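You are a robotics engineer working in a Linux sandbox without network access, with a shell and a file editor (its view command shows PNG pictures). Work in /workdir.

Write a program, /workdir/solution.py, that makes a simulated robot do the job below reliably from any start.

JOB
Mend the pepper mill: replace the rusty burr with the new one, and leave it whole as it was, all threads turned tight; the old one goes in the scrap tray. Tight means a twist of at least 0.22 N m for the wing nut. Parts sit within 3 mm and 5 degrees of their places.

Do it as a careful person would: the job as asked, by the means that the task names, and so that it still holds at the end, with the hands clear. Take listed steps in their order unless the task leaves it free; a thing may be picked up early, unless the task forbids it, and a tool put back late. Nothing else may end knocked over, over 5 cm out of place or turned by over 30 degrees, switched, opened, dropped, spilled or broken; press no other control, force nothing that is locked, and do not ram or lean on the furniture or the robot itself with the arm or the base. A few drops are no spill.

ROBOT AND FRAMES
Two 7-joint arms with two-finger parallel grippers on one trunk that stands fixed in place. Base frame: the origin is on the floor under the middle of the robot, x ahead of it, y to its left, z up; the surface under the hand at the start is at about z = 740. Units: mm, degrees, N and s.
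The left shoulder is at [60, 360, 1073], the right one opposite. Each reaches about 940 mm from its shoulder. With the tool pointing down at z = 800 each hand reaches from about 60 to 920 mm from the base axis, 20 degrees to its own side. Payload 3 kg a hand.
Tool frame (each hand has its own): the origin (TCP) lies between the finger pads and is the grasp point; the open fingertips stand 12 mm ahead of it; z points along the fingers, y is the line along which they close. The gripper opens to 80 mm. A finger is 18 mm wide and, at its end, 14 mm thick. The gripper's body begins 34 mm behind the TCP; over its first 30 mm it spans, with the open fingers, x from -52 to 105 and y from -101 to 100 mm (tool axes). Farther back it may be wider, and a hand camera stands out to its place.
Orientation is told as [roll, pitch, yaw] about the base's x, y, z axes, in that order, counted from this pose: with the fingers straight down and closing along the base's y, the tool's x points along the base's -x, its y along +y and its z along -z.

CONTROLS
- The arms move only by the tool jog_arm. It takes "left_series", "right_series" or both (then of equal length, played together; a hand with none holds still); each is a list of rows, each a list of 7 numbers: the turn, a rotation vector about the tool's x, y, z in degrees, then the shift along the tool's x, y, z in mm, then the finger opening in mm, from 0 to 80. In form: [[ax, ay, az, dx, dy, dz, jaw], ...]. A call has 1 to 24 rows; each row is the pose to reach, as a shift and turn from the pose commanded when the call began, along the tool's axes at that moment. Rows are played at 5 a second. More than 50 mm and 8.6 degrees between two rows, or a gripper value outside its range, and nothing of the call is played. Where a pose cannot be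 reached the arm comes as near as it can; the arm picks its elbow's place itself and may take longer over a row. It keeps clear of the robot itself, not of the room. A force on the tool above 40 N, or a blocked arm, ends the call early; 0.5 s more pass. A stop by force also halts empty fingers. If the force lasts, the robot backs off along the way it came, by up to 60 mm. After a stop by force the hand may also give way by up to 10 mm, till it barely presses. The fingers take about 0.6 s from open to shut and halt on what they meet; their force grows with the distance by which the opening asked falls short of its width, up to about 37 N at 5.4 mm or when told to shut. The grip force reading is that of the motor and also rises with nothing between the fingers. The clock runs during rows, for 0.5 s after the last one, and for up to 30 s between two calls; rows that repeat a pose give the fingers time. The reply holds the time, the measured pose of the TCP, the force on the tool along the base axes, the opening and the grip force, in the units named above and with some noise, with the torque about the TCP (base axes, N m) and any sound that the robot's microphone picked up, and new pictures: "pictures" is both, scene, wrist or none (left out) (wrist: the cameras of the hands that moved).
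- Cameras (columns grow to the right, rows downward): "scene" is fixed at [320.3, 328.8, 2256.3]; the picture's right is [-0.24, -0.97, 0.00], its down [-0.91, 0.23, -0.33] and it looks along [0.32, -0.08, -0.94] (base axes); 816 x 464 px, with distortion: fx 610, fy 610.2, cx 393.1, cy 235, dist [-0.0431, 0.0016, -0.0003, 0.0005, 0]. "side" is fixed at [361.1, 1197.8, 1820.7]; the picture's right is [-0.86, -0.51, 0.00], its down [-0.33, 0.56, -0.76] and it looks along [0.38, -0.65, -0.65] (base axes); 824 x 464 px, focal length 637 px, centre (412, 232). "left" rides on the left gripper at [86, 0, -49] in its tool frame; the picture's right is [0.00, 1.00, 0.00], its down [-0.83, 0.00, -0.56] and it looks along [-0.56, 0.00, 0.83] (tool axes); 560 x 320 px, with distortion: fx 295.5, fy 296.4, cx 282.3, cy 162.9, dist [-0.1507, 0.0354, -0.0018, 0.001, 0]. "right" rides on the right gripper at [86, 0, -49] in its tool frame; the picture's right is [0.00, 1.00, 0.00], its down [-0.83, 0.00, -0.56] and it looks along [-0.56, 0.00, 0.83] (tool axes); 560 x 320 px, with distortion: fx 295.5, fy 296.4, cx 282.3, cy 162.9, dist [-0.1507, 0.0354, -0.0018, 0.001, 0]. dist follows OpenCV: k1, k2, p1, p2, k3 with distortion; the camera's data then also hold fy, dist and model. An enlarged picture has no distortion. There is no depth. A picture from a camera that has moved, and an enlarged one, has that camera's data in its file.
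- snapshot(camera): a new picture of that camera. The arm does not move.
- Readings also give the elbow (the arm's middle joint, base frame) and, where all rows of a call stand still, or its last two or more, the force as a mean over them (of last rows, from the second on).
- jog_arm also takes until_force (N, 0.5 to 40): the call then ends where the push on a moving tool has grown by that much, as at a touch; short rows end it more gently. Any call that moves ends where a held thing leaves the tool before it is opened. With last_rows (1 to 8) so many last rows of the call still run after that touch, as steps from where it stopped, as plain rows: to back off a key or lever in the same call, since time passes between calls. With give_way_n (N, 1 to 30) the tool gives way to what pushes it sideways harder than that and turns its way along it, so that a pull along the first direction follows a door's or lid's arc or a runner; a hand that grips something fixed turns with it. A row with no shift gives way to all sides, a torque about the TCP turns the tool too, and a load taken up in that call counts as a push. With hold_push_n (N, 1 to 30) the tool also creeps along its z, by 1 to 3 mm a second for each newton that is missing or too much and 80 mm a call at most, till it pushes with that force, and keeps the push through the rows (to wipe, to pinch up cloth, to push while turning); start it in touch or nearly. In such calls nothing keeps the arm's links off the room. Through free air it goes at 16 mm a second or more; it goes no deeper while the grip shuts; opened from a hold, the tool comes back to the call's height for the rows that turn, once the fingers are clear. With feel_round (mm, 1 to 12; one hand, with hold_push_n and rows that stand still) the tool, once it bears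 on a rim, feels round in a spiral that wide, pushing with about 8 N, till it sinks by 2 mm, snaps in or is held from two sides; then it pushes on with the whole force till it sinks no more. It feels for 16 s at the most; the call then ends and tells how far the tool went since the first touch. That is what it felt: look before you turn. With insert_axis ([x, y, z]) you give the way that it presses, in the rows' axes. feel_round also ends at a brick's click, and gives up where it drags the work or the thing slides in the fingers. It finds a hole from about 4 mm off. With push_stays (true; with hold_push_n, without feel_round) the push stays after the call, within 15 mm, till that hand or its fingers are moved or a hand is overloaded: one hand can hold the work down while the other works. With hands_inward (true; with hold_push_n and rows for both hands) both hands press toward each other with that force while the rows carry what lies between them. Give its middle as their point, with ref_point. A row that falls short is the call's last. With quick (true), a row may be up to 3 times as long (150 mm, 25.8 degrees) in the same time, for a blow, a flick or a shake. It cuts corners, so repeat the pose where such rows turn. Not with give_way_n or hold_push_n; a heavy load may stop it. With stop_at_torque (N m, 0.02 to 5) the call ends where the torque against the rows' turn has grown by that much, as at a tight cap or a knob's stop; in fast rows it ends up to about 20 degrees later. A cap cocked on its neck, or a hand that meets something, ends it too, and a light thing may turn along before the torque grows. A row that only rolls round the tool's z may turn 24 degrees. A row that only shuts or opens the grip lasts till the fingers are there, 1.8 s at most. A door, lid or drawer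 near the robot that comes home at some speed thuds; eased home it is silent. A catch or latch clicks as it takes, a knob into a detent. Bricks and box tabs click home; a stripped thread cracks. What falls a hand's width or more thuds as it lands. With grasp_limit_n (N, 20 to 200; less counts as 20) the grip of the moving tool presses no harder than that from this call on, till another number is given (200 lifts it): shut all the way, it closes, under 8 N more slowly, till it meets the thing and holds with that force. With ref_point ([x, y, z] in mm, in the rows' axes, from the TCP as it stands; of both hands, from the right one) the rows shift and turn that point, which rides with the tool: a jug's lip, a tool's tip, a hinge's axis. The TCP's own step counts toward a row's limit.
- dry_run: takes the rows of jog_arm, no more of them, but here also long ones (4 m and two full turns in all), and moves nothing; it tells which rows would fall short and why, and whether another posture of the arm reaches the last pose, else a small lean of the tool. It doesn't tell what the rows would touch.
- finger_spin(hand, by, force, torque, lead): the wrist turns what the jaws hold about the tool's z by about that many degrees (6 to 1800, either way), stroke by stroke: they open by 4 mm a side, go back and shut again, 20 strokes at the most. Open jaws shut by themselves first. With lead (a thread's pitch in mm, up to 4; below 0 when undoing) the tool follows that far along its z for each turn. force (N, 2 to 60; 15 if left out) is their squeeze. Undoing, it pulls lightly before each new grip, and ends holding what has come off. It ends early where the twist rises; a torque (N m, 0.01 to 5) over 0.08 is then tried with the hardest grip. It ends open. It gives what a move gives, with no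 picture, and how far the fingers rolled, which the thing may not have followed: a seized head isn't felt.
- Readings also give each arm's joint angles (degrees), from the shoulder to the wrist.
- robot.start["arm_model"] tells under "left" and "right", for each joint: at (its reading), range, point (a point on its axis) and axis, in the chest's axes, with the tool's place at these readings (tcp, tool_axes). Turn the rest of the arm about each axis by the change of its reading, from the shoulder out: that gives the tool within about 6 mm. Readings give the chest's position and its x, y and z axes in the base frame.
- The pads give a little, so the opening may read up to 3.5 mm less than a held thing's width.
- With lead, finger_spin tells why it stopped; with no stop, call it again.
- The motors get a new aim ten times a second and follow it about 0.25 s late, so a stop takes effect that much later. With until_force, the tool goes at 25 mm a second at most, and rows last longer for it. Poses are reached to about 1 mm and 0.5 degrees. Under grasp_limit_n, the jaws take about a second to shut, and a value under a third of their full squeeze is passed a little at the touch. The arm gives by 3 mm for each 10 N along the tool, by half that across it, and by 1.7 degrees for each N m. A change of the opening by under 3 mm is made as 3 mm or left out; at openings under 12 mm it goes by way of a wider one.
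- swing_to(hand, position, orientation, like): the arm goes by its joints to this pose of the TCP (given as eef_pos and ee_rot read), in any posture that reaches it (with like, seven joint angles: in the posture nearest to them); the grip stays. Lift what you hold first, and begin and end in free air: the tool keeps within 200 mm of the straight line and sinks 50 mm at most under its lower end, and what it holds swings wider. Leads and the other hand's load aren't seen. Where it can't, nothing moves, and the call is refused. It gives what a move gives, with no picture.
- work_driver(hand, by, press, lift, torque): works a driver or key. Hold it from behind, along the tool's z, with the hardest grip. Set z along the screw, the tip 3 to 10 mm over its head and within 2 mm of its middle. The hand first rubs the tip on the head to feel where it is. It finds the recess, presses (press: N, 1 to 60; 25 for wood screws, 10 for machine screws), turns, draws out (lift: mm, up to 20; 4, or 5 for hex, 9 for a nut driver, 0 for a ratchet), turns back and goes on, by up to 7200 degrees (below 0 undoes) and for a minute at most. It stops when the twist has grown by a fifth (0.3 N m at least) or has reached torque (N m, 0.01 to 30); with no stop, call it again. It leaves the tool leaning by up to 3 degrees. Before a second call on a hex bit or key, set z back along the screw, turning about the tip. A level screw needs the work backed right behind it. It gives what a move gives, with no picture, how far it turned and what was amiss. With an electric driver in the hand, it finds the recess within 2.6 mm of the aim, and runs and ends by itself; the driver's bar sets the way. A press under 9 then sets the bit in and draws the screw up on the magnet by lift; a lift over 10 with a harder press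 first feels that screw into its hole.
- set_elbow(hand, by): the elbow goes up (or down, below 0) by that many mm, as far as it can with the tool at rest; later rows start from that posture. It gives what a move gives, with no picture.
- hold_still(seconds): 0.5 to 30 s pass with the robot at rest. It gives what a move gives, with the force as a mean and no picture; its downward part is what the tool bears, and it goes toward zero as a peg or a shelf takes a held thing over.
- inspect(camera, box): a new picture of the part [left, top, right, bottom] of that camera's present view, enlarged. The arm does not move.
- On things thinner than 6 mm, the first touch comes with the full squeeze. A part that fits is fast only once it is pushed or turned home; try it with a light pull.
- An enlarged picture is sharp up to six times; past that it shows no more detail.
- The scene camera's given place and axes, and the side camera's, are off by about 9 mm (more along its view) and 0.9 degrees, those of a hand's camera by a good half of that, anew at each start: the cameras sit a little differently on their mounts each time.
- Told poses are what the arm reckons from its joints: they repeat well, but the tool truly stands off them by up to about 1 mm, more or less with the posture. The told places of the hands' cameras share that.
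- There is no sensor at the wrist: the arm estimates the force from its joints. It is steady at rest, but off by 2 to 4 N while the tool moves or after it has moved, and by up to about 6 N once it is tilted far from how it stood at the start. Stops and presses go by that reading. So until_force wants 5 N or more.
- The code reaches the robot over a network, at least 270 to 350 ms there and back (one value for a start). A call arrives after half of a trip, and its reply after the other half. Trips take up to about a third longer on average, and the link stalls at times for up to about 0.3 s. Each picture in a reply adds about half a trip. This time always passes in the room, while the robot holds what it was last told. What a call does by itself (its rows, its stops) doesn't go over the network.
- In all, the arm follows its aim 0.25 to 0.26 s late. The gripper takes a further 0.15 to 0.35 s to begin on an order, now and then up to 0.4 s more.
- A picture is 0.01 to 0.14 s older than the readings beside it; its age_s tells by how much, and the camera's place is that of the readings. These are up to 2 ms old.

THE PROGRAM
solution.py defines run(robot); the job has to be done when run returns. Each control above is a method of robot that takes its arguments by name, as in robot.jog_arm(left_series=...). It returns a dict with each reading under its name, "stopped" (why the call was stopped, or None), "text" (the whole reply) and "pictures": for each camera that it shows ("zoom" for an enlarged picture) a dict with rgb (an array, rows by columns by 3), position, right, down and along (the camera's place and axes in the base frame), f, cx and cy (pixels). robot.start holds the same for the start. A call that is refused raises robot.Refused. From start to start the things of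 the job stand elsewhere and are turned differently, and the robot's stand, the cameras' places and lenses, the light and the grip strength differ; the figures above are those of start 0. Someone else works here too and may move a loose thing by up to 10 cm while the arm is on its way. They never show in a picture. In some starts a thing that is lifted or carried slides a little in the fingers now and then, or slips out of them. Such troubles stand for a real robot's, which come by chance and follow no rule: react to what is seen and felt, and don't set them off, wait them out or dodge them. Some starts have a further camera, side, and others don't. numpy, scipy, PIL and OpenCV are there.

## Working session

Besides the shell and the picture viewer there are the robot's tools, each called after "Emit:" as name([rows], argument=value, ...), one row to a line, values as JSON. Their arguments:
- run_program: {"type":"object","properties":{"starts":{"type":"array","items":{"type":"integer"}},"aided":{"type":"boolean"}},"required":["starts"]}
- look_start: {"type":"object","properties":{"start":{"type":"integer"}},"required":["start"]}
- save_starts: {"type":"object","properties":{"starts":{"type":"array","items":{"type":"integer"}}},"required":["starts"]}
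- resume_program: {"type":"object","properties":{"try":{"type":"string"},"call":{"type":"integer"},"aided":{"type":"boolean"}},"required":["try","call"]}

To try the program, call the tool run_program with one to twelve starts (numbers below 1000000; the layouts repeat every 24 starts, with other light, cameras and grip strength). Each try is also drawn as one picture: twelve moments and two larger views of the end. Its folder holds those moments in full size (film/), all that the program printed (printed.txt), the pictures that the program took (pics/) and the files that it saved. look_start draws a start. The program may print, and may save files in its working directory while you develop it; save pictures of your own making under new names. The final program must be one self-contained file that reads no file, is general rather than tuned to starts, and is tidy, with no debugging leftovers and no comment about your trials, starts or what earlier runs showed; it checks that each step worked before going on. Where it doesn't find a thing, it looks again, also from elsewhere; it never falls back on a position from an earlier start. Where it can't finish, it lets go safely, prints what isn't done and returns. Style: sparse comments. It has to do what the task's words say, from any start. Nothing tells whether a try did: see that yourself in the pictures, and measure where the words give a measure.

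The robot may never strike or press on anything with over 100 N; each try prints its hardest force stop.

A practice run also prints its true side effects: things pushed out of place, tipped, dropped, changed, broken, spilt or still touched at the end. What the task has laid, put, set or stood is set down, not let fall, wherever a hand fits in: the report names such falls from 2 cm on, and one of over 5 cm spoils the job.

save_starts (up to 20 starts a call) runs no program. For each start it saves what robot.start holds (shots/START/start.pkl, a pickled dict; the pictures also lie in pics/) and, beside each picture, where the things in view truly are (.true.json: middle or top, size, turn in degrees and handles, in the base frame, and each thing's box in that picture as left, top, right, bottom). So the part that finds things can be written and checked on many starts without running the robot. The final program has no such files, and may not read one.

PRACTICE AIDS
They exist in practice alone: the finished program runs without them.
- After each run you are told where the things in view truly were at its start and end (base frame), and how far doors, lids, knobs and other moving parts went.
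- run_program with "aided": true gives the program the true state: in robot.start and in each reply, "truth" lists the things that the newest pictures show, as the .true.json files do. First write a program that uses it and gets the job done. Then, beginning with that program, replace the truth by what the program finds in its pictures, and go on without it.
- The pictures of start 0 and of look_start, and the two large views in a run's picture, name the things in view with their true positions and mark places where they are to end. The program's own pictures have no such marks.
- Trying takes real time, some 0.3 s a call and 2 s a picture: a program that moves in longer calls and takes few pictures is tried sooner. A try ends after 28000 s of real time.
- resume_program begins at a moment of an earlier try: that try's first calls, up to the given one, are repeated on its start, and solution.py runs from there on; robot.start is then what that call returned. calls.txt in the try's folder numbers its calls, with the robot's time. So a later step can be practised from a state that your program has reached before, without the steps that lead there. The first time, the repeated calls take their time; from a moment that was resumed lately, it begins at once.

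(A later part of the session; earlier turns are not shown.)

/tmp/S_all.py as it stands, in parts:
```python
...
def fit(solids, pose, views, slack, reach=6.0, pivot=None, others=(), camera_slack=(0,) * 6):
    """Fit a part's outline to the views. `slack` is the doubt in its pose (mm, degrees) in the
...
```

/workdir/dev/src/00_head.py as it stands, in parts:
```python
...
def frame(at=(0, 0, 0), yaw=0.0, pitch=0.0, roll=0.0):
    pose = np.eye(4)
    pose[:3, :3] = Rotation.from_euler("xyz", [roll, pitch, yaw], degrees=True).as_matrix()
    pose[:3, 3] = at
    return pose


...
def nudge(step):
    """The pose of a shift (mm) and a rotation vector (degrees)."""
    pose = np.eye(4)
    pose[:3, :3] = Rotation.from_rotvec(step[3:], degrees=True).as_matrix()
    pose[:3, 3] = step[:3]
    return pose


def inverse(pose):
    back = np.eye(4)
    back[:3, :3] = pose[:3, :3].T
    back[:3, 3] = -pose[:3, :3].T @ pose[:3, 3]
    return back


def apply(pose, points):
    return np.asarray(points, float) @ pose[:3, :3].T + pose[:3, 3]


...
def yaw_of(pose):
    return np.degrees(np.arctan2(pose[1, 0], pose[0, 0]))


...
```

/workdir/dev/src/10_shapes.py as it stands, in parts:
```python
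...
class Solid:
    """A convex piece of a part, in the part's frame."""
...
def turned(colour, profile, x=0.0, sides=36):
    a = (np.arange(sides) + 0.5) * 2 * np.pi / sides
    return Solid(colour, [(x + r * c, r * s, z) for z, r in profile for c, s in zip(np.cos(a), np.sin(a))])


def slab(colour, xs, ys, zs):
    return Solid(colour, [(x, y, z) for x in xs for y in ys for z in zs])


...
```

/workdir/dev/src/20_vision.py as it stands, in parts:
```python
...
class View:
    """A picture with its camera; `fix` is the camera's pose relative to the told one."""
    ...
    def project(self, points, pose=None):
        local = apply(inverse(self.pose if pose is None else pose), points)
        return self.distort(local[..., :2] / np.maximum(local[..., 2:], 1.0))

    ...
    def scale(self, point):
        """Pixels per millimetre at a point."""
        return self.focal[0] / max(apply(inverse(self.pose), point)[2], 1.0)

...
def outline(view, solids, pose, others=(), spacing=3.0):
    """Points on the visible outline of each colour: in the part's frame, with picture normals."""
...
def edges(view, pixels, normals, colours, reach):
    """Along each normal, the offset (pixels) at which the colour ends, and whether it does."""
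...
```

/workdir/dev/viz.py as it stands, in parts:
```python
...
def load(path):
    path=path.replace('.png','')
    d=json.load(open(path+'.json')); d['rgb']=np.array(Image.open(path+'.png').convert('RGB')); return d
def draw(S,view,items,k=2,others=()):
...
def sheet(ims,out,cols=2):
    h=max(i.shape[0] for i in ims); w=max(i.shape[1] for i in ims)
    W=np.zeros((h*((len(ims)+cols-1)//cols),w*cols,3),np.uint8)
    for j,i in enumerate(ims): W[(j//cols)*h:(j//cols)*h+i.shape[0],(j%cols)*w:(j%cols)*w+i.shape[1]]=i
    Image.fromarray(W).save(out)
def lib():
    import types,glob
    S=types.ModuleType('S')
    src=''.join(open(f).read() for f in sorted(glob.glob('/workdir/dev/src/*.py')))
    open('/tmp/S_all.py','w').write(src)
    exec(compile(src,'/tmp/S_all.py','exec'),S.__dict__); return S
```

Emit:
run_program(starts=[0,3,11,21,31,42])

```text
start 0: the program ran to its end; ended at 38 s after 12 calls; force stops 0; side effects: none; picture: runs/022_start0/film.png
truly, at the start (base frame, mm): burr middle [716.0, -80.0, 813.0], turned -107.0 degrees; green hopper middle [800.0, 120.0, 840.0], turned -90.0 degrees; red bridge middle [800.0, 120.0, 883.0], turned -90.0 degrees; crank middle [833.0, 101.0, 927.0], turned -30.0 degrees; wing nut middle [800.0, 180.0, 892.0], turned -90.0 degrees; wing nut middle [800.0, 60.0, 892.0], turned -90.0 degrees; rusty burr middle [800.0, 120.0, 861.0], turned -90.0 degrees; scrap tray top [820.0, -195.0, 744.0], turned -90.0 degrees; spindle block middle [716.0, -80.0, 750.0], turned -107.0 degrees; scrap tray middle [820.0, -195.0, 754.0], turned -90.0 degrees
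truly, at the end (base frame, mm): burr middle [716.0, -80.0, 813.0], turned -107.0 degrees; green hopper middle [800.0, 120.0, 840.0], turned -90.0 degrees; red bridge middle [800.0, 120.0, 883.0], turned -90.0 degrees; crank middle [833.0, 101.0, 927.0], turned -30.0 degrees; wing nut middle [800.0, 180.0, 892.0], turned -90.0 degrees; wing nut middle [800.0, 60.0, 892.0], turned -90.0 degrees; rusty burr middle [800.0, 120.0, 861.0], turned -90.0 degrees; scrap tray top [820.0, -195.0, 744.0], turned -90.0 degrees; spindle block middle [716.0, -80.0, 750.0], turned -107.0 degrees
(0, 0, 280) t 10.2 [ 729.2  120.  1068.5] [0.  0.1 0. ] F [-0.5  0.9 -0.9] T [ 0.05 -0.06  0.12] gap 79.9 0.1 q [14.9 30.6  6.6 75.7 -3.5 74.  21.5] cmd [ 729.2  120.  1068.4]
(0, -35, 250) t 12.6 [665.1 120.5 984.2] [  0.  -35.   -0.1] F [-0.2 -0.1 -0.5] T [ 0.12 -0.24  0.03] gap 79.9 0.1 q [ 28.9  15.   -9.7 122.9 -44.5  12.7  61.2] cmd [664.9 120.  983.9]
(90, 0, 185) t 17.8 [799.8 102.7 989.9] [-0.1 -0.1 90.1] F [ 0.6 -0.7 -1.1] T [0.14 0.18 0.23] gap 79.9 0.2 q [ 22.1  53.2  -5.8  49.    4.6  77.9 107.7] cmd [800.  102.4 989.6]
(0, 0, 185) t 21.6 [781.9 120.4 989.5] [-0.1 -0.2  0. ] F [ 1.6 -1.2 -1.1] T [0.1  0.24 0.13] gap 79.9 0.0 q [13.8 45.1  7.3 63.3 -5.4 71.7 20.7] cmd [782.4 120.  989.6]
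(-90, 0, 185) t 25.4 [800.1 137.6 989.1] [ -0.1  -0.1 -90.1] F [ 1.1 -1.1 -0.3] T [0.22 0.12 0.06] gap 79.9 0.0 q [  5.8  50.6  20.   55.9 -15.7  75.9 -67.4] cmd [800.  137.6 989.6]
(-170, 25, 200) t 29.0 [ 774.8  115.2 1002.5] [-1.0e-01  2.5e+01 -1.7e+02] F [ 0.6  0.4 -1.1] T [ 0.09 -0.12  0.04] gap 79.9 0.0 q [  -0.9   33.6   26.1   90.6  -40.2   42.4 -125. ] cmd [ 774.5  115.5 1002. ]
(-90, -30, 240) t 32.8 [800.2 237.5 991.2] [  0.  -29.8 -90. ] F [0.5 0.8 0.6] T [ 0.06 -0.25  0.  ] gap 79.9 0.0 q [-18.4  44.8  31.4  74.1   9.1  63.4 -89.4] cmd [800.  237.  990.9]
(-90, 25, 200) t 35.2 [799.3 121.7 999.3] [  0.2  14.6 -89.8] F [0.6 0.1 0.5] T [0.02 0.11 0.01] gap 79.9 0.1 q [ 19.4  66.8   9.4  23.  -22.2  96.  -67.6] cmd [ 800.    94.1 1002. ]

start 3: the program ran to its end; ended at 38 s after 12 calls; force stops 0; side effects: none; picture: runs/022_start3/film.png
truly, at the start (base frame, mm): burr middle [681.0, -22.0, 813.0], turned -75.0 degrees; green hopper middle [800.0, 120.0, 840.0], turned -90.0 degrees; red bridge middle [800.0, 120.0, 883.0], turned -90.0 degrees; crank middle [833.0, 101.0, 927.0], turned -30.0 degrees; wing nut middle [800.0, 180.0, 892.0], turned -90.0 degrees; wing nut middle [800.0, 60.0, 892.0], turned -90.0 degrees; rusty burr middle [800.0, 120.0, 861.0], turned -90.0 degrees; scrap tray top [820.0, -195.0, 744.0], turned -90.0 degrees
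truly, at the end (base frame, mm): burr middle [681.0, -22.0, 813.0], turned -75.0 degrees; green hopper middle [800.0, 120.0, 840.0], turned -90.0 degrees; red bridge middle [800.0, 120.0, 883.0], turned -90.0 degrees; crank middle [833.0, 101.0, 927.0], turned -30.0 degrees; wing nut middle [800.0, 180.0, 892.0], turned -90.0 degrees; wing nut middle [800.0, 60.0, 892.0], turned -90.0 degrees; rusty burr middle [800.0, 120.0, 861.0], turned -90.0 degrees; scrap tray top [820.0, -195.0, 744.0], turned -90.0 degrees; spindle block middle [681.0, -22.0, 750.0], turned -75.0 degrees
(0, 0, 280) t 10.3 [ 728.9  119.7 1068.9] [ 0.  -0.1  0.1] F [ 0.7 -1.3  1.3] T [0.13 0.05 0.05] gap 80.0 0.2 q [14.6 30.5  7.  75.9 -3.7 73.8 21.7] cmd [ 729.2  120.  1068.4]
(0, -35, 250) t 12.7 [664.5 120.  984.2] [  0.1 -35.1   0. ] F [-1.4 -0.1  0.9] T [-0.2   0.11 -0.3 ] gap 80.0 0.0 q [ 28.7  14.9  -9.5 122.9 -45.   12.9  61.8] cmd [664.9 120.  983.9]
(90, 0, 185) t 17.8 [799.7 101.7 989.6] [ 0.1  0.  89.8] F [-0.8 -1.3  0.2] T [-0.1   0.02  0.04] gap 80.0 0.0 q [ 21.8  53.7  -5.4  48.1   4.4  78.5 107.6] cmd [800.  102.4 989.6]
(0, 0, 185) t 21.6 [782.3 119.5 989.6] [ 0.2 -0.2  0. ] F [-0.2 -0.7 -1.3] T [-0.02  0.06  0.03] gap 80.0 0.0 q [13.9 45.4  7.4 62.9 -5.8 72.  20.9] cmd [782.4 120.  989.6]
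(-90, 0, 185) t 25.4 [799.8 137.6 989.9] [ -0.1  -0.1 -90.2] F [-0.8 -1.6  0.2] T [-0.01 -0.13 -0.19] gap 80.0 0.1 q [  5.7  50.7  20.2  55.7 -15.8  76.  -67.4] cmd [800.  137.6 989.6]
(-170, 25, 200) t 28.9 [ 774.6  115.  1002.6] [   0.    25.1 -170. ] F [ 0.2 -0.1 -0.5] T [-0.11  0.04 -0.16] gap 80.0 0.1 q [  -1.    33.6   26.3   90.7  -40.4   42.2 -124.8] cmd [ 774.5  115.5 1002. ]
(-90, -30, 240) t 32.7 [799.5 237.1 991.5] [ -0.3 -29.9 -89.8] F [ 0.7 -1.   1.2] T [ 0.12  0.33 -0.17] gap 80.0 0.0 q [-18.5  44.9  31.7  73.9   9.   63.7 -89.1] cmd [800.  237.  990.9]
(-90, 25, 200) t 35.2 [799.2 120.7 999.9] [  0.2  14.5 -89.8] F [-1.1 -1.   2.1] T [-0.16 -0.22  0.05] gap 80.0 0.1 q [ 19.   65.6  10.2  25.1 -22.7  95.2 -67.1] cmd [ 800.    94.1 1002. ]

start 11: the program ran to its end; ended at 37 s after 12 calls; force stops 0; side effects: none; picture: runs/022_start11/film.png
truly, at the start (base frame, mm): burr middle [788.0, -58.0, 813.0], turned -112.0 degrees; green hopper middle [800.0, 120.0, 840.0], turned -90.0 degrees; red bridge middle [800.0, 120.0, 883.0], turned -90.0 degrees; crank middle [833.0, 101.0, 927.0], turned -30.0 degrees; wing nut middle [800.0, 180.0, 892.0], turned -90.0 degrees; wing nut middle [800.0, 60.0, 892.0], turned -90.0 degrees; rusty burr middle [800.0, 120.0, 861.0], turned -90.0 degrees; scrap tray top [820.0, -195.0, 744.0], turned -90.0 degrees; scrap tray middle [820.0, -195.0, 754.0], turned -90.0 degrees
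truly, at the end (base frame, mm): burr middle [788.0, -58.0, 813.0], turned -112.0 degrees; green hopper middle [800.0, 120.0, 840.0], turned -90.0 degrees; red bridge middle [800.0, 120.0, 883.0], turned -90.0 degrees; crank middle [833.0, 101.0, 927.0], turned -30.0 degrees; wing nut middle [800.0, 180.0, 892.0], turned -90.0 degrees; wing nut middle [800.0, 60.0, 892.0], turned -90.0 degrees; rusty burr middle [800.0, 120.0, 861.0], turned -90.0 degrees; scrap tray top [820.0, -195.0, 744.0], turned -90.0 degrees; spindle block middle [788.0, -58.0, 750.0], turned -112.0 degrees
(0, 0, 280) t 9.5 [ 729.   120.1 1068. ] [0.1 0.  0. ] F [ 1.  -0.4  2.4] T [0.06 0.07 0.08] gap 79.9 0.1 q [13.1 30.7  9.  75.9 -4.9 73.9 22.2] cmd [ 729.2  120.  1068.4]
(0, -35, 250) t 11.9 [665.2 119.8 984. ] [  0.  -34.9   0.1] F [ 0.7 -0.5  1.1] T [ 0.2  -0.02  0.17] gap 79.9 0.1 q [ 26.4  14.9  -7.1 122.6 -45.6  13.4  62.2] cmd [664.9 120.  983.9]
(90, 0, 185) t 17.2 [799.9 102.5 989.3] [ 0.1  0.1 90.1] F [ 1.2 -1.3  3.2] T [ 0.15 -0.03  0.2 ] gap 79.9 0.0 q [ 21.   53.4  -3.8  48.6   3.3  78.1 108.1] cmd [800.  102.4 989.6]
(0, 0, 185) t 21.0 [782.6 120.5 989.5] [0.2 0.2 0.2] F [0.9 0.1 1.8] T [-0.04  0.03  0.18] gap 79.9 0.1 q [12.9 45.8  8.9 62.3 -6.8 72.6 21.5] cmd [782.4 120.  989.6]
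(-90, 0, 185) t 24.8 [800.2 137.6 989.2] [ -0.1   0.1 -89.9] F [ 2.2 -0.7  3.9] T [-0.05  0.16  0.15] gap 79.9 0.1 q [  5.2  51.   21.3  55.5 -17.   76.3 -66.7] cmd [800.  137.6 989.6]
(-170, 25, 200) t 28.4 [ 774.9  115.7 1001.8] [   0.    24.9 -169.9] F [3.  1.8 1.9] T [-0.13  0.23  0.  ] gap 79.9 0.0 q [  -3.4   34.5   29.4   90.3  -42.5   43.3 -123.8] cmd [ 774.5  115.5 1002. ]
(-90, -30, 240) t 32.2 [800.1 237.2 990.8] [  0.1 -30.  -89.9] F [2.2 1.  3.5] T [ 0.1   0.25 -0.02] gap 79.9 0.1 q [-20.5  45.7  34.6  74.3   6.6  62.9 -88.1] cmd [800.  237.  990.9]
(-90, 25, 200) t 34.5 [800.2 122.1 999.2] [  0.1  14.1 -89.8] F [0.  0.1 1.7] T [-0.08 -0.12  0.14] gap 79.9 0.0 q [ 17.8  65.1  13.2  26.4 -24.9  94.8 -66.6] cmd [ 800.    94.1 1002. ]

start 21: the program ran to its end; ended at 39 s after 12 calls; force stops 0; side effects: none; picture: runs/022_start21/film.png
truly, at the start (base frame, mm): burr middle [709.0, -69.0, 813.0], turned -59.0 degrees; green hopper middle [800.0, 120.0, 840.0], turned -90.0 degrees; red bridge middle [800.0, 120.0, 883.0], turned -90.0 degrees; crank middle [833.0, 101.0, 927.0], turned -30.0 degrees; wing nut middle [800.0, 180.0, 892.0], turned -90.0 degrees; wing nut middle [800.0, 60.0, 892.0], turned -90.0 degrees; rusty burr middle [800.0, 120.0, 861.0], turned -90.0 degrees; scrap tray top [820.0, -195.0, 744.0], turned -90.0 degrees; spindle block middle [709.0, -69.0, 750.0], turned -59.0 degrees
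truly, at the end (base frame, mm): burr middle [709.0, -69.0, 813.0], turned -59.0 degrees; green hopper middle [800.0, 120.0, 840.0], turned -90.0 degrees; red bridge middle [800.0, 120.0, 883.0], turned -90.0 degrees; crank middle [833.0, 101.0, 927.0], turned -30.0 degrees; wing nut middle [800.0, 180.0, 892.0], turned -90.0 degrees; wing nut middle [800.0, 60.0, 892.0], turned -90.0 degrees; rusty burr middle [800.0, 120.0, 861.0], turned -90.0 degrees; scrap tray top [820.0, -195.0, 744.0], turned -90.0 degrees; spindle block middle [709.0, -69.0, 750.0], turned -59.0 degrees; leaflet middle [1098.0, 300.0, 873.0], turned -70.0 degrees
(0, 0, 280) t 9.8 [ 729.2  119.7 1068.3] [0. 0. 0.] F [-0.5 -0.2  0.1] T [ 0.19 -0.36  0.04] gap 80.0 0.1 q [12.5 30.7  9.9 75.9 -5.2 73.8 22.4] cmd [ 729.2  120.  1068.4]
(0, -35, 250) t 12.3 [664.8 119.7 983.6] [  0.2 -34.9  -0.1] F [-2.2  1.1  4.6] T [-0.04 -0.06 -0.01] gap 80.0 0.1 q [ 25.5  14.9  -6.2 122.5 -46.4  13.7  62.6] cmd [664.9 120.  983.9]
(90, 0, 185) t 18.0 [799.5 102.2 989.7] [ 0.2  0.  90. ] F [0.  1.8 0.6] T [-0.24 -0.19 -0.01] gap 80.0 0.1 q [ 20.7  53.5  -3.1  48.3   2.6  78.4 108.3] cmd [800.  102.4 989.6]
(0, 0, 185) t 21.8 [782.5 120.2 989.8] [ 0.  -0.1 -0.2] F [-0.3 -0.4 -1.3] T [ 0.22 -0.35 -0.13] gap 80.0 0.0 q [12.4 45.6  9.7 62.8 -7.3 72.1 21.3] cmd [782.4 120.  989.6]
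(-90, 0, 185) t 25.7 [799.7 137.9 989.2] [  0.1   0.1 -89.9] F [-0.9  1.1 -0.7] T [-0.04 -0.43  0.09] gap 80.0 0.0 q [  4.6  50.7  22.   56.3 -17.5  75.7 -66.4] cmd [800.  137.6 989.6]
(-170, 25, 200) t 29.4 [ 774.2  115.6 1002.1] [ 1.000e-01  2.520e+01 -1.699e+02] F [-0.9  0.4  2.6] T [ 0.07 -0.11 -0.13] gap 80.0 0.1 q [  -4.3   34.6   30.5   90.6  -43.6   43.3 -123.2] cmd [ 774.5  115.5 1002. ]
(-90, -30, 240) t 33.3 [800.1 237.  990.9] [  0.1 -30.2 -90.1] F [-1.6  0.  -1.3] T [-0.07 -0.28  0.15] gap 80.0 0.1 q [-21.3  46.2  35.9  74.2   5.7  63.  -87.8] cmd [800.  237.  990.9]
(-90, 25, 200) t 35.7 [ 799.   120.6 1000.1] [  0.1  14.4 -90.1] F [-0.7  1.1 -0.2] T [ 0.07 -0.05 -0.14] gap 80.0 0.0 q [ 18.2  66.6  14.1  23.6 -26.2  96.1 -67.1] cmd [ 800.    94.1 1002. ]

start 31: the program ran to its end; ended at 38 s after 12 calls; force stops 0; side effects: none; picture: runs/022_start31/film.png
truly, at the start (base frame, mm): burr middle [661.0, -57.0, 813.0], turned -67.0 degrees; green hopper middle [800.0, 120.0, 840.0], turned -90.0 degrees; red bridge middle [800.0, 120.0, 883.0], turned -90.0 degrees; crank middle [833.0, 101.0, 927.0], turned -30.0 degrees; wing nut middle [800.0, 180.0, 892.0], turned -90.0 degrees; wing nut middle [800.0, 60.0, 892.0], turned -90.0 degrees; rusty burr middle [800.0, 120.0, 861.0], turned -90.0 degrees; scrap tray top [820.0, -195.0, 744.0], turned -90.0 degrees; spindle block middle [661.0, -57.0, 750.0], turned -67.0 degrees; scrap tray middle [820.0, -195.0, 754.0], turned -90.0 degrees
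truly, at the end (base frame, mm): burr middle [661.0, -57.0, 813.0], turned -67.0 degrees; green hopper middle [800.0, 120.0, 840.0], turned -90.0 degrees; red bridge middle [800.0, 120.0, 883.0], turned -90.0 degrees; crank middle [833.0, 101.0, 927.0], turned -30.0 degrees; wing nut middle [800.0, 180.0, 892.0], turned -90.0 degrees; wing nut middle [800.0, 60.0, 892.0], turned -90.0 degrees; rusty burr middle [800.0, 120.0, 861.0], turned -90.0 degrees; scrap tray top [820.0, -195.0, 744.0], turned -90.0 degrees; spindle block middle [661.0, -57.0, 750.0], turned -67.0 degrees; leaflet middle [1092.0, 333.0, 873.0], turned -95.0 degrees
(0, 0, 280) t 9.4 [ 729.1  119.8 1068.5] [0. 0. 0.] F [ 0.2  0.2 -0.8] T [-0.13 -0.18 -0.33] gap 80.0 0.1 q [13.7 30.6  8.2 75.9 -4.3 73.8 22. ] cmd [ 729.2  120.  1068.4]
(0, -35, 250) t 11.8 [664.3 120.  984. ] [  0.1 -34.9  -0.1] F [ 1.  -0.6  0.3] T [-0.16  0.   -0.38] gap 80.0 0.0 q [ 27.2  14.9  -7.9 122.8 -45.4  13.3  62. ] cmd [664.9 120.  983.9]
(90, 0, 185) t 17.0 [799.8 102.6 989.7] [ 0.  -0.1 89.9] F [ 0.  -0.1 -0.7] T [-0.1  -0.21 -0.24] gap 80.0 0.0 q [ 21.4  53.4  -4.5  48.5   3.6  78.2 107.8] cmd [800.  102.4 989.6]
(0, 0, 185) t 20.8 [782.  119.9 989.5] [ 0.1 -0.1  0. ] F [ 1.4 -1.  -1.2] T [-0.01  0.1  -0.28] gap 80.0 0.0 q [13.3 45.4  8.4 62.9 -6.4 72.  21.1] cmd [782.4 120.  989.6]
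(-90, 0, 185) t 24.6 [799.9 137.4 989.7] [ -0.1   0.2 -90. ] F [-0.5 -0.3 -0.8] T [-0.08 -0.12 -0.37] gap 80.0 0.0 q [  5.4  50.8  20.8  55.6 -16.7  76.1 -66.9] cmd [800.  137.6 989.6]
(-170, 25, 200) t 28.2 [ 773.8  115.2 1001.9] [  -0.2   25.1 -170. ] F [ 2.1 -0.5 -1.7] T [-0.21  0.22 -0.33] gap 80.0 0.0 q [  -1.5   33.8   27.    90.7  -41.1   42.6 -124.3] cmd [ 774.5  115.5 1002. ]
(-90, -30, 240) t 32.0 [799.3 237.1 991.1] [  0.  -30.  -90.1] F [ 0.1 -1.2 -2. ] T [-0.15 -0.21 -0.45] gap 80.0 0.0 q [-20.1  45.5  34.1  74.2   7.1  63.2 -88.5] cmd [800.  237.  990.9]
(-90, 25, 200) t 34.6 [799.1 121.1 999.7] [  0.1  14.5 -90. ] F [ 0.5  0.5 -0.1] T [-0.14 -0.17 -0.36] gap 80.0 0.0 q [ 19.2  67.3  10.9  22.  -23.5  96.6 -67.6] cmd [ 800.    94.1 1002. ]

start 42: the program ran to its end; ended at 38 s after 12 calls; force stops 0; side effects: none; picture: runs/022_start42/film.png
truly, at the start (base frame, mm): burr middle [669.0, -46.0, 813.0], turned -98.0 degrees; green hopper middle [800.0, 120.0, 840.0], turned -90.0 degrees; red bridge middle [800.0, 120.0, 883.0], turned -90.0 degrees; crank middle [833.0, 101.0, 927.0], turned -30.0 degrees; wing nut middle [800.0, 180.0, 892.0], turned -90.0 degrees; wing nut middle [800.0, 60.0, 892.0], turned -90.0 degrees; rusty burr middle [800.0, 120.0, 861.0], turned -90.0 degrees; scrap tray top [820.0, -195.0, 744.0], turned -90.0 degrees; spindle block middle [669.0, -46.0, 750.0], turned -98.0 degrees
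truly, at the end (base frame, mm): burr middle [669.0, -46.0, 813.0], turned -98.0 degrees; green hopper middle [800.0, 120.0, 840.0], turned -90.0 degrees; red bridge middle [800.0, 120.0, 883.0], turned -90.0 degrees; crank middle [833.0, 101.0, 927.0], turned -30.0 degrees; wing nut middle [800.0, 180.0, 892.0], turned -90.0 degrees; wing nut middle [800.0, 60.0, 892.0], turned -90.0 degrees; rusty burr middle [800.0, 120.0, 861.0], turned -90.0 degrees; scrap tray top [820.0, -195.0, 744.0], turned -90.0 degrees; spindle block middle [669.0, -46.0, 750.0], turned -98.0 degrees
(0, 0, 280) t 9.4 [ 728.7  120.2 1067.7] [ 0.  -0.1 -0.1] F [ 1.8  1.1 -0.7] T [-0.09  0.2  -0.1 ] gap 80.2 0.0 q [12.4 30.6  9.9 76.2 -5.2 73.6 22.3] cmd [ 729.2  120.  1068.4]
(0, -35, 250) t 11.8 [665.1 119.8 983.3] [ -0.2 -34.8   0. ] F [ 1.  -0.7 -1.4] T [-0.04 -0.16  0.18] gap 80.2 0.0 q [ 25.1  15.   -5.9 122.6 -45.8  13.3  62. ] cmd [664.9 120.  983.9]
(90, 0, 185) t 17.1 [799.9 102.1 988.9] [ 0.2  0.1 90.1] F [ 0.  -0.8 -1. ] T [0.07 0.04 0.18] gap 80.2 0.1 q [ 20.7  53.6  -3.1  48.2   2.7  78.4 108.4] cmd [800.  102.4 989.6]
(0, 0, 185) t 20.8 [782.2 120.3 989.4] [-0.2  0.2  0.2] F [ 1.3 -0.9 -0.4] T [0.11 0.06 0.12] gap 80.2 0.1 q [12.4 45.7  9.7 62.6 -7.  72.4 21.5] cmd [782.4 120.  989.6]
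(-90, 0, 185) t 24.6 [800.  137.9 989.7] [  0.    0.1 -89.9] F [ 0.6 -1.  -0.2] T [-0.02  0.06  0.06] gap 80.2 0.1 q [  4.8  50.8  21.9  55.9 -17.5  76.  -66.5] cmd [800.  137.6 989.6]
(-170, 25, 200) t 28.1 [ 774.2  115.4 1001.8] [ 1.00e-01  2.49e+01 -1.70e+02] F [ 1.  -0.6 -1.8] T [ 0.09 -0.2   0.09] gap 80.2 0.0 q [  -4.    34.5   30.1   90.5  -43.    43.4 -123.7] cmd [ 774.5  115.5 1002. ]
(-90, -30, 240) t 31.9 [799.8 236.9 990.9] [ -0.3 -29.8 -89.7] F [ 1.  -1.6  0. ] T [ 0.03 -0.06  0.01] gap 80.2 0.1 q [-20.7  46.   35.1  73.9   6.   63.4 -87.5] cmd [800.  237.  990.9]
(-90, 25, 200) t 34.3 [798.3 121.8 999.8] [  0.   14.7 -90.1] F [ 1.4  0.1 -1.5] T [0.01 0.1  0.03] gap 80.2 0.1 q [ 18.9  63.    8.5  29.8 -21.1  93.3 -67. ] cmd [ 800.    94.1 1002. ]
```

```bash
cd /workdir
cat > dev/dims.py <<'E'
import sys; sys.path.insert(0,'dev')
from viz import *; S=lib(); import glob
from scipy.spatial import cKDTree
np.set_printoptions(precision=2,suppress=True,linewidth=200)
def refine(make,d0,jobs,rounds=3,reach=3.0,sig=2.0,names=None,others=None):
    """jobs: list of (views,pose,slack,camslack). Joint fit of dims with per-job pose/camera."""
    keys=list(d0); d=np.array([d0[k] for k in keys],float); dinit=d.copy()
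    poses=[j[1] for j in jobs]
    for it in range(rounds):
        M=make(dict(zip(keys,d)))
        H=np.diag(np.full(len(d),sig**-2.0)); g=(d-dinit)/sig**2; allr=[]
        for n,(views,_,slack,cs) in enumerate(jobs):
            poses[n],sh=S.fit(M,poses[n],views,slack,reach=reach,camera_slack=cs)
            pose=poses[n]; doubt=np.array([*slack,*cs],float); free=np.flatnonzero(doubt)
            R=[];JD=[];JP=[]
            Ms=[make(dict(zip(keys,d+0.1*np.eye(len(d))[k]))) for k in range(len(d))]
            for v in views:
                pts,nr,c=S.outline(v,M,pose)
                if not len(pts): continue
                px=v.project(S.apply(pose,pts)); w=max(3,v.scale(pose[:3,3])*1.0) if it==0 else max(3,v.scale(pose[:3,3])*0.5)
                off,f=S.edges(v,px,nr,c,w)
                pts,nr,px,off=pts[f],nr[f],px[f],off[f]
                if not len(pts): continue
                jd=[]
                for Mk in Ms:
                    p2,n2,_=S.outline(v,Mk,pose,spacing=1.0); q=v.project(S.apply(pose,p2))
                    dist,i=cKDTree(q).query(px); e=((q[i]-px)*n2[i]).sum(1)/0.1
                    e[(dist>2.5)|((n2[i]*nr).sum(1)<0.95)]=0; jd.append(e)
                jp=[]
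                for k in free:
                    x=np.zeros(12); x[k]=0.01
                    jp.append(((v.project(S.apply(pose@S.nudge(x[:6]),pts),v.pose@S.nudge(x[6:]))-px)*nr).sum(1)/0.01)
                wt=np.sqrt(1/(1+(off/(w/3))**2))
                R.append(-off*wt); JD.append(np.array(jd).T*wt[:,None]); JP.append(np.array(jp).T*wt[:,None]); allr.append(off)
            R,JD,JP=np.concatenate(R),np.concatenate(JD),np.concatenate(JP)
            A=np.linalg.inv(JP.T@JP+np.diag(doubt[free]**-2.0)); B=JD.T@JP
            H+=JD.T@JD-B@A@B.T; g+=JD.T@R-B@A@(JP.T@R)
        d=d-np.linalg.solve(H,g); allr=np.concatenate(allr)
        print(it,'mad %.2f'%np.median(np.abs(allr)),'share %.2f'%sh,{k:round(float(x),2) for k,x in zip(keys,d)})
    return dict(zip(keys,d)),poses
E
cat > dev/cal1.py <<'E'
exec(open('dev/dims.py').read())
def make(d):
    return [S.slab('red',(-d['L'],d['L']),(-d['W'],d['W']),(132,d['T'])),S.turned('red',[(142,d['rb']),(d['zb'],d['rb'])]),
      S.turned('green',[(74,d['rn']),(d['z1'],d['rn'])]),S.turned('green',[(d['z1'],d['rn']),(d['z2'],d['R']),(d['z3'],d['R'])]),
      S.turned(None,[(68,33.7),(74,33.7)])]
d0=dict(L=74,W=12,T=142,rb=12,zb=154,rn=27.5,z1=98.5,z2=121,R=46,z3=132)
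jobs=[]
for s in (0,3,11,21,31,42):
    fs=sorted(glob.glob('runs/022_start%d/pics/*_left.png'%s))[1:]
    vs=[S.View(load(f),np.eye(4)) for f in fs]
    pose,sh=S.fit(make(d0),S.frame((800,120,740),-90),vs,(10,10,10,0,0,5),reach=10,camera_slack=(5,5,5,.6,.6,.6))
    fix=S.inverse(vs[0].told)@vs[0].pose
    print(s,pose[:3,3],'%.2f %.2f'%(S.yaw_of(pose),sh),fix[:3,3],S.Rotation.from_matrix(fix[:3,:3]).as_rotvec(degrees=True))
    if s==0: np.save('dev/fix0.npy',fix)
    print('     per-view',[ (S.fit(make(d0),pose,[v],(2,2,2,0,0,2),reach=2)[0][:3,3]-pose[:3,3]).round(1).tolist() for v in vs])
    jobs.append((vs,pose,(10,10,10,0,0,5),(5,5,5,.6,.6,.6)))
d,poses=refine(make,d0,jobs)
for p in poses: print(p[:3,3],S.yaw_of(p))
sheet([draw(S,v,[(make(d),poses[1])],1.5) for v in jobs[1][0]],'/tmp/m1.png')
E
python dev/cal1.py
```

```text
0 [799.78 119.69 739.5 ] -90.09 0.72 [-1.96 -0.92  1.76] [ 0.02 -0.29 -0.31]
     per-view [[0.3, -0.3, -0.1], [0.9, 0.3, -0.2], [-0.0, -0.2, -0.2], [0.2, 0.0, -0.1], [-0.0, 0.2, 0.4], [-0.1, -0.3, -0.4], [0.0, -0.1, -1.0], [-0.1, 0.6, -0.6]]
3 [800.74 120.85 740.74] -89.82 0.69 [ 1.11 -4.5  -3.22] [ 0.04 -0.06 -0.17]
     per-view [[0.2, 0.2, -0.3], [1.2, -0.4, -0.1], [-0.0, -0.3, -0.2], [-0.0, 0.2, 0.1], [0.0, 0.4, -0.1], [-0.1, -0.1, -0.3], [-0.1, 0.4, -1.4], [-0.1, -0.2, 0.4]]
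11 [799.16 120.09 740.27] -89.88 0.73 [-2.96 -1.74 -5.59] [ 0.37  0.32 -0.47]
     per-view [[0.2, 0.0, 0.1], [0.8, 0.3, -0.4], [-0.0, -0.1, 0.3], [0.3, -0.1, -0.3], [0.2, 0.1, 0.2], [0.0, -0.2, -0.2], [-0.0, -0.0, -1.0], [-0.3, 0.2, -0.2]]
21 [800.58 119.73 740.1 ] -90.20 0.66 [ 6.06 -2.8   3.26] [-0.28 -0.1  -0.07]
     per-view [[0.1, -0.1, -0.3], [1.3, 0.1, 0.1], [0.0, -0.2, 0.3], [-0.2, -0.2, 0.2], [-0.1, 0.2, 0.0], [-0.1, 0.1, -0.2], [-0.3, -0.1, -1.7], [0.4, -0.1, -0.2]]
31 [799.75 120.06 740.01] -90.09 0.71 [ 0.01  2.53 -1.78] [ 0.32  0.19 -0.01]
     per-view [[0.2, -0.3, -0.1], [0.9, -0.1, -0.1], [-0.0, -0.3, 0.2], [0.1, 0.2, -0.1], [-0.1, 0.2, 0.2], [-0.1, -0.2, -0.5], [0.2, 0.1, -1.4], [-0.1, 0.1, -0.1]]
42 [799.73 118.64 738.37] -90.10 0.73 [-3.99  1.04  4.41] [-0.19  0.05  0.15]
     per-view [[0.2, -0.0, -0.1], [0.8, -0.3, -0.2], [-0.0, -0.1, 0.1], [0.1, 0.2, -0.1], [-0.1, 0.5, 0.3], [0.0, -0.1, -0.2], [0.0, 0.2, -1.5], [-0.0, -0.2, 0.2]]
0 mad 0.33 share 0.73 {'L': 73.69, 'W': 12.01, 'T': 141.63, 'rb': 12.11, 'zb': 153.85, 'rn': 27.85, 'z1': 100.91, 'z2': 119.52, 'R': 46.05, 'z3': 131.45}
1 mad 0.26 share 0.74 {'L': 73.48, 'W': 12.01, 'T': 141.46, 'rb': 12.15, 'zb': 153.63, 'rn': 27.82, 'z1': 102.0, 'z2': 119.26, 'R': 45.98, 'z3': 131.27}
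2 mad 0.25 share 0.74 {'L': 73.45, 'W': 12.01, 'T': 141.37, 'rb': 12.16, 'zb': 153.62, 'rn': 27.76, 'z1': 102.39, 'z2': 119.15, 'R': 45.98, 'z3': 131.19}
[799.76 119.63 740.09] -89.96468198718551
[800.72 120.84 741.28] -89.76511835594587
[799.15 120.05 740.8 ] -89.70582533718893
[800.53 119.74 740.86] -90.31894035414098
[799.73 120.05 740.57] -90.08061183170108
[799.71 118.68 738.88] -90.20761766730784
```

View /tmp/m1.png

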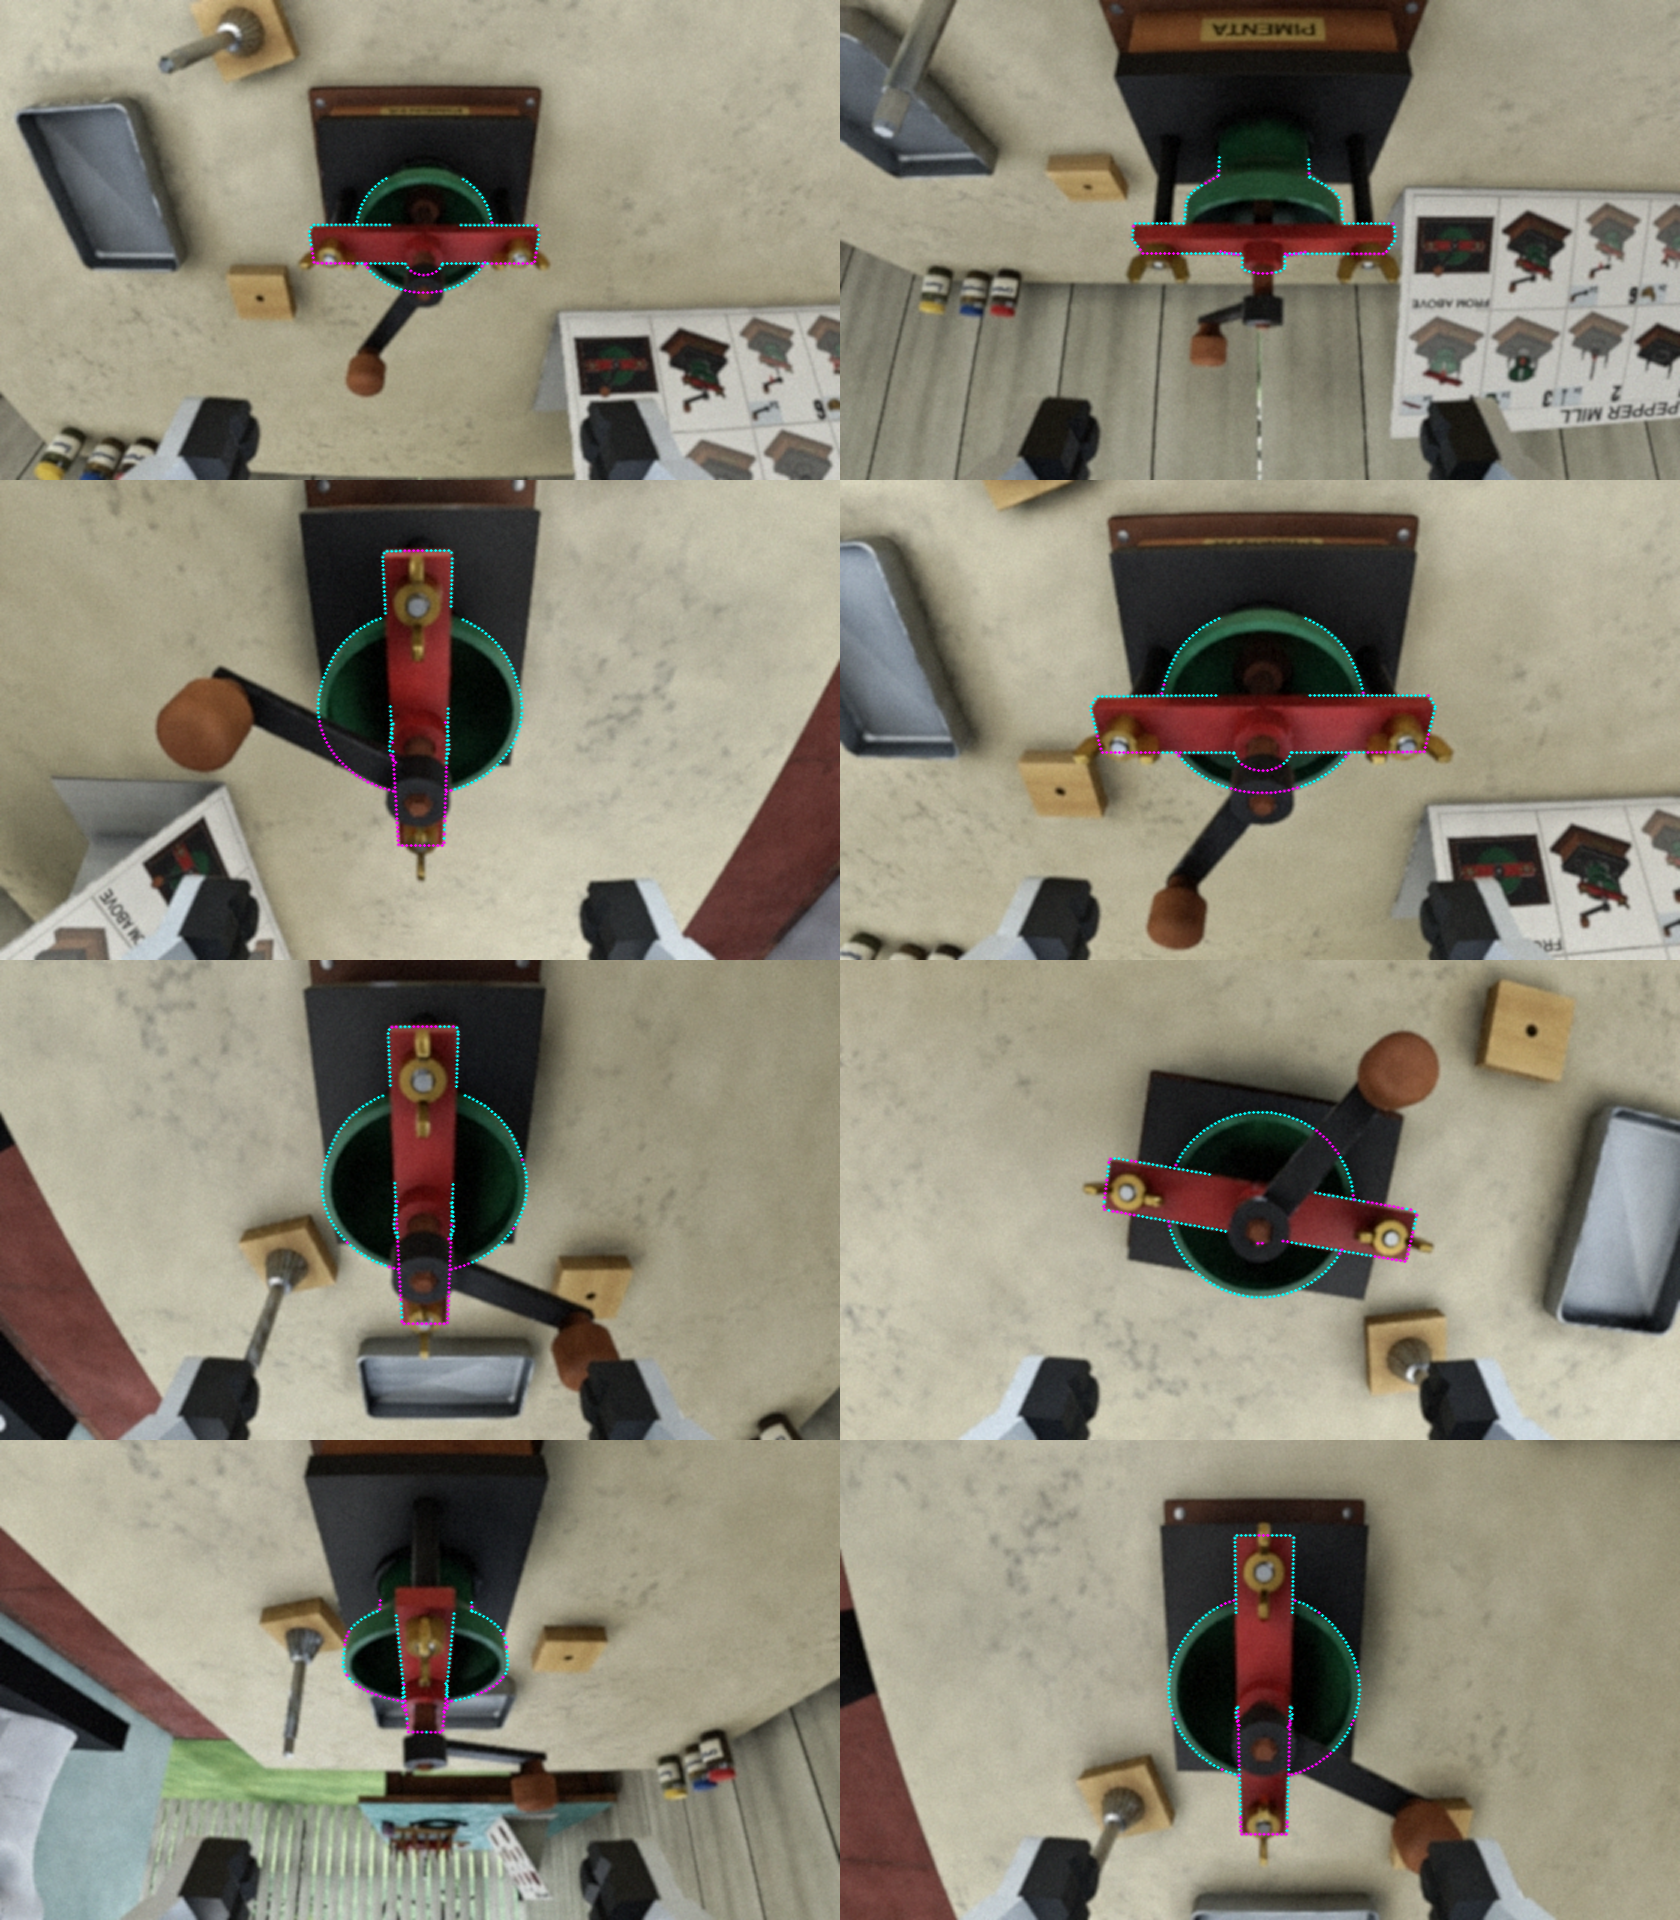

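```bash
cd /workdir; cat > dev/cal2.py <<'E'
exec(open('dev/dims.py').read())
fix=np.load('dev/fix0.npy')
V=lambda r,ns:[S.View(load(glob.glob('runs/%s_start0/pics/%d_*.png'%(r,n))[0]),fix) for n in ns]
def wing(d,s):
    o=[(6,d['za']),(d['xb'],d['zb']),(d['xc'],d['zc']),(d['xd'],d['zd']),(d['xe'],d['zd']),(d['xf'],12)]
    return S.Solid('brass',[(s*x,y*(d['h'] if i in(0,5) else d['h2']),z) for i,(x,z) in enumerate(o) for y in(-1,1)])
def nut(d): return [S.turned('brass',[(0,d['r0']),(d['H'],d['r1'])]),wing(d,1),wing(d,-1)]
d0=dict(r0=9,r1=7.5,H=12,za=2,xb=16,zb=9,xc=18.5,zc=18,xd=17,zd=21,xe=12,xf=6.3,h=1.8,h2=1.5)
vs=V('021',[251,256,261,266,271,276])
jobs=[([v],S.frame((538,460,740),17),(2,2,.3,0,0,2),(0,)*6) for v in vs]
d,ps=refine(nut,d0,jobs,rounds=5,reach=2)
for p in ps: print(p[:3,3],S.yaw_of(p))
ims=[draw(S,v,[(nut(d),p)],1) for v,p in zip(vs,ps)]
def crank(d): return [S.turned('black',[(0,d['r']),(d['H'],d['r'])]),S.slab('black',(0,d['L']),(-d['w'],d['w']),(0,d['t'])),
   S.turned('rust',[(d['k0'],d['q0']),(d['k1'],d['q1']),(d['k2'],d['q2']),(d['k3'],d['q3'])],d['X']),S.turned('rust',[(6,d['qs']),(d['k0'],d['qs'])],d['X'])]
d0=dict(r=12,H=16,L=79,w=7,t=6,k0=11,q0=7,k1=17,q1=12,k2=28,q2=12,k3=34,q3=8,X=72,qs=6)
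vs=V('020',[195,199,204,208,212])
jobs=[([v],S.frame((742,439.5,740),-30),(2,2,.3,0,0,2),(0,)*6) for v in vs]
d,ps=refine(crank,d0,jobs,rounds=6,reach=3)
for p in ps: print(p[:3,3],S.yaw_of(p))
ims+=[draw(S,v,[(crank(d),p)],1) for v,p in zip(vs,ps)]
def bridge(d): return [S.slab('red',(-d['L'],d['L']),(-d['W'],d['W']),(0,d['T'])),S.turned('red',[(10,d['rb']),(d['zb'],d['rb'])])]
vs=V('020',[238,243,195,208,212])
jobs=[([v],S.frame((741,320,740),-90),(2,2,.3,0,0,2),(0,)*6) for v in vs]
d,ps=refine(bridge,dict(L=74,W=12,T=10,rb=12,zb=22),jobs,rounds=3,reach=3)
for p in ps: print(p[:3,3],S.yaw_of(p))
ims+=[draw(S,v,[(bridge(d),p)],1) for v,p in zip(vs,ps)][:1]
sheet(ims,'/tmp/m1.png',3)
E
python dev/cal2.py
```

```text
0 mad 1.24 share 0.31 {'r0': 8.94, 'r1': 7.67, 'H': 11.46, 'za': 1.41, 'xb': 15.76, 'zb': 7.72, 'xc': 18.4, 'zc': 17.61, 'xd': 16.6, 'zd': 20.65, 'xe': 11.27, 'xf': 6.82, 'h': 1.68, 'h2': 1.67}
1 mad 0.49 share 0.65 {'r0': 8.94, 'r1': 7.73, 'H': 11.17, 'za': 1.09, 'xb': 15.79, 'zb': 7.29, 'xc': 18.39, 'zc': 17.34, 'xd': 16.39, 'zd': 20.58, 'xe': 11.19, 'xf': 7.07, 'h': 1.66, 'h2': 1.71}
2 mad 0.28 share 0.72 {'r0': 8.95, 'r1': 7.74, 'H': 11.13, 'za': 1.06, 'xb': 15.79, 'zb': 7.2, 'xc': 18.38, 'zc': 17.27, 'xd': 16.26, 'zd': 20.58, 'xe': 11.15, 'xf': 7.13, 'h': 1.64, 'h2': 1.73}
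3 mad 0.30 share 0.78 {'r0': 8.95, 'r1': 7.74, 'H': 11.13, 'za': 1.04, 'xb': 15.79, 'zb': 7.18, 'xc': 18.38, 'zc': 17.22, 'xd': 16.2, 'zd': 20.59, 'xe': 11.16, 'xf': 7.13, 'h': 1.62, 'h2': 1.73}
4 mad 0.31 share 0.76 {'r0': 8.95, 'r1': 7.75, 'H': 11.13, 'za': 1.04, 'xb': 15.79, 'zb': 7.17, 'xc': 18.38, 'zc': 17.18, 'xd': 16.17, 'zd': 20.6, 'xe': 11.17, 'xf': 7.15, 'h': 1.62, 'h2': 1.74}
[538.34 458.93 740.1 ] 16.642055021817335
[538.28 459.02 740.01] 16.65480423764774
[538.54 459.12 739.37] 16.406814912520325
[538.41 457.86 739.91] 16.57679504247156
[539.14 459.26 739.9 ] 16.80436257438479
[538.74 456.02 739.93] 17.54037423593521
0 mad 0.72 share 0.56 {'r': 11.62, 'H': 14.1, 'L': 79.88, 'w': 6.55, 't': 6.09, 'k0': 10.53, 'q0': 7.23, 'k1': 16.91, 'q1': 12.18, 'k2': 29.13, 'q2': 12.27, 'k3': 33.87, 'q3': 9.25, 'X': 72.49, 'qs': 6.26}
1 mad 0.30 share 0.82 {'r': 11.45, 'H': 13.76, 'L': 80.81, 'w': 6.59, 't': 5.5, 'k0': 10.01, 'q0': 7.45, 'k1': 16.02, 'q1': 12.35, 'k2': 29.61, 'q2': 12.37, 'k3': 33.26, 'q3': 10.17, 'X': 73.4, 'qs': 6.8}
2 mad 0.17 share 0.93 {'r': 11.42, 'H': 13.67, 'L': 81.03, 'w': 6.61, 't': 5.26, 'k0': 9.78, 'q0': 7.39, 'k1': 15.86, 'q1': 12.41, 'k2': 29.85, 'q2': 12.34, 'k3': 32.89, 'q3': 10.54, 'X': 73.62, 'qs': 7.04}
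3 mad 0.14 share 0.94 {'r': 11.42, 'H': 13.66, 'L': 81.18, 'w': 6.63, 't': 5.13, 'k0': 9.79, 'q0': 7.41, 'k1': 15.72, 'q1': 12.47, 'k2': 29.83, 'q2': 12.33, 'k3': 32.64, 'q3': 10.69, 'X': 73.8, 'qs': 7.25}
4 mad 0.14 share 0.94 {'r': 11.42, 'H': 13.64, 'L': 81.27, 'w': 6.65, 't': 5.02, 'k0': 9.86, 'q0': 7.51, 'k1': 15.47, 'q1': 12.46, 'k2': 29.67, 'q2': 12.36, 'k3': 32.47, 'q3': 10.76, 'X': 73.93, 'qs': 7.43}
5 mad 0.13 share 0.94 {'r': 11.43, 'H': 13.63, 'L': 81.29, 'w': 6.65, 't': 4.98, 'k0': 9.85, 'q0': 7.51, 'k1': 15.41, 'q1': 12.45, 'k2': 29.59, 'q2': 12.37, 'k3': 32.4, 'q3': 10.78, 'X': 73.97, 'qs': 7.5}
[740.72 440.19 740.11] -30.06153388337094
[740.57 439.87 740.06] -30.083140644579007
[740.62 439.9  739.96] -30.037671698157787
[741.14 440.11 739.9 ] -30.03370212040957
[740.97 439.05 740.65] -30.185057355951507
0 mad 0.40 share 0.91 {'L': 73.99, 'W': 11.84, 'T': 9.63, 'rb': 12.01, 'zb': 21.83}
1 mad 0.32 share 0.90 {'L': 73.97, 'W': 11.72, 'T': 9.64, 'rb': 11.89, 'zb': 21.83}
2 mad 0.29 share 0.90 {'L': 73.97, 'W': 11.67, 'T': 9.66, 'rb': 11.89, 'zb': 21.77}
[741.26 319.62 739.22] -90.11416942461481
[740.34 319.5  739.84] -90.0620378871038
[741.99 317.21 739.83] -89.18722152667415
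[740.99 319.93 739.71] -90.09461870146458
[740.65 318.12 740.2 ] -90.12572755510344
```

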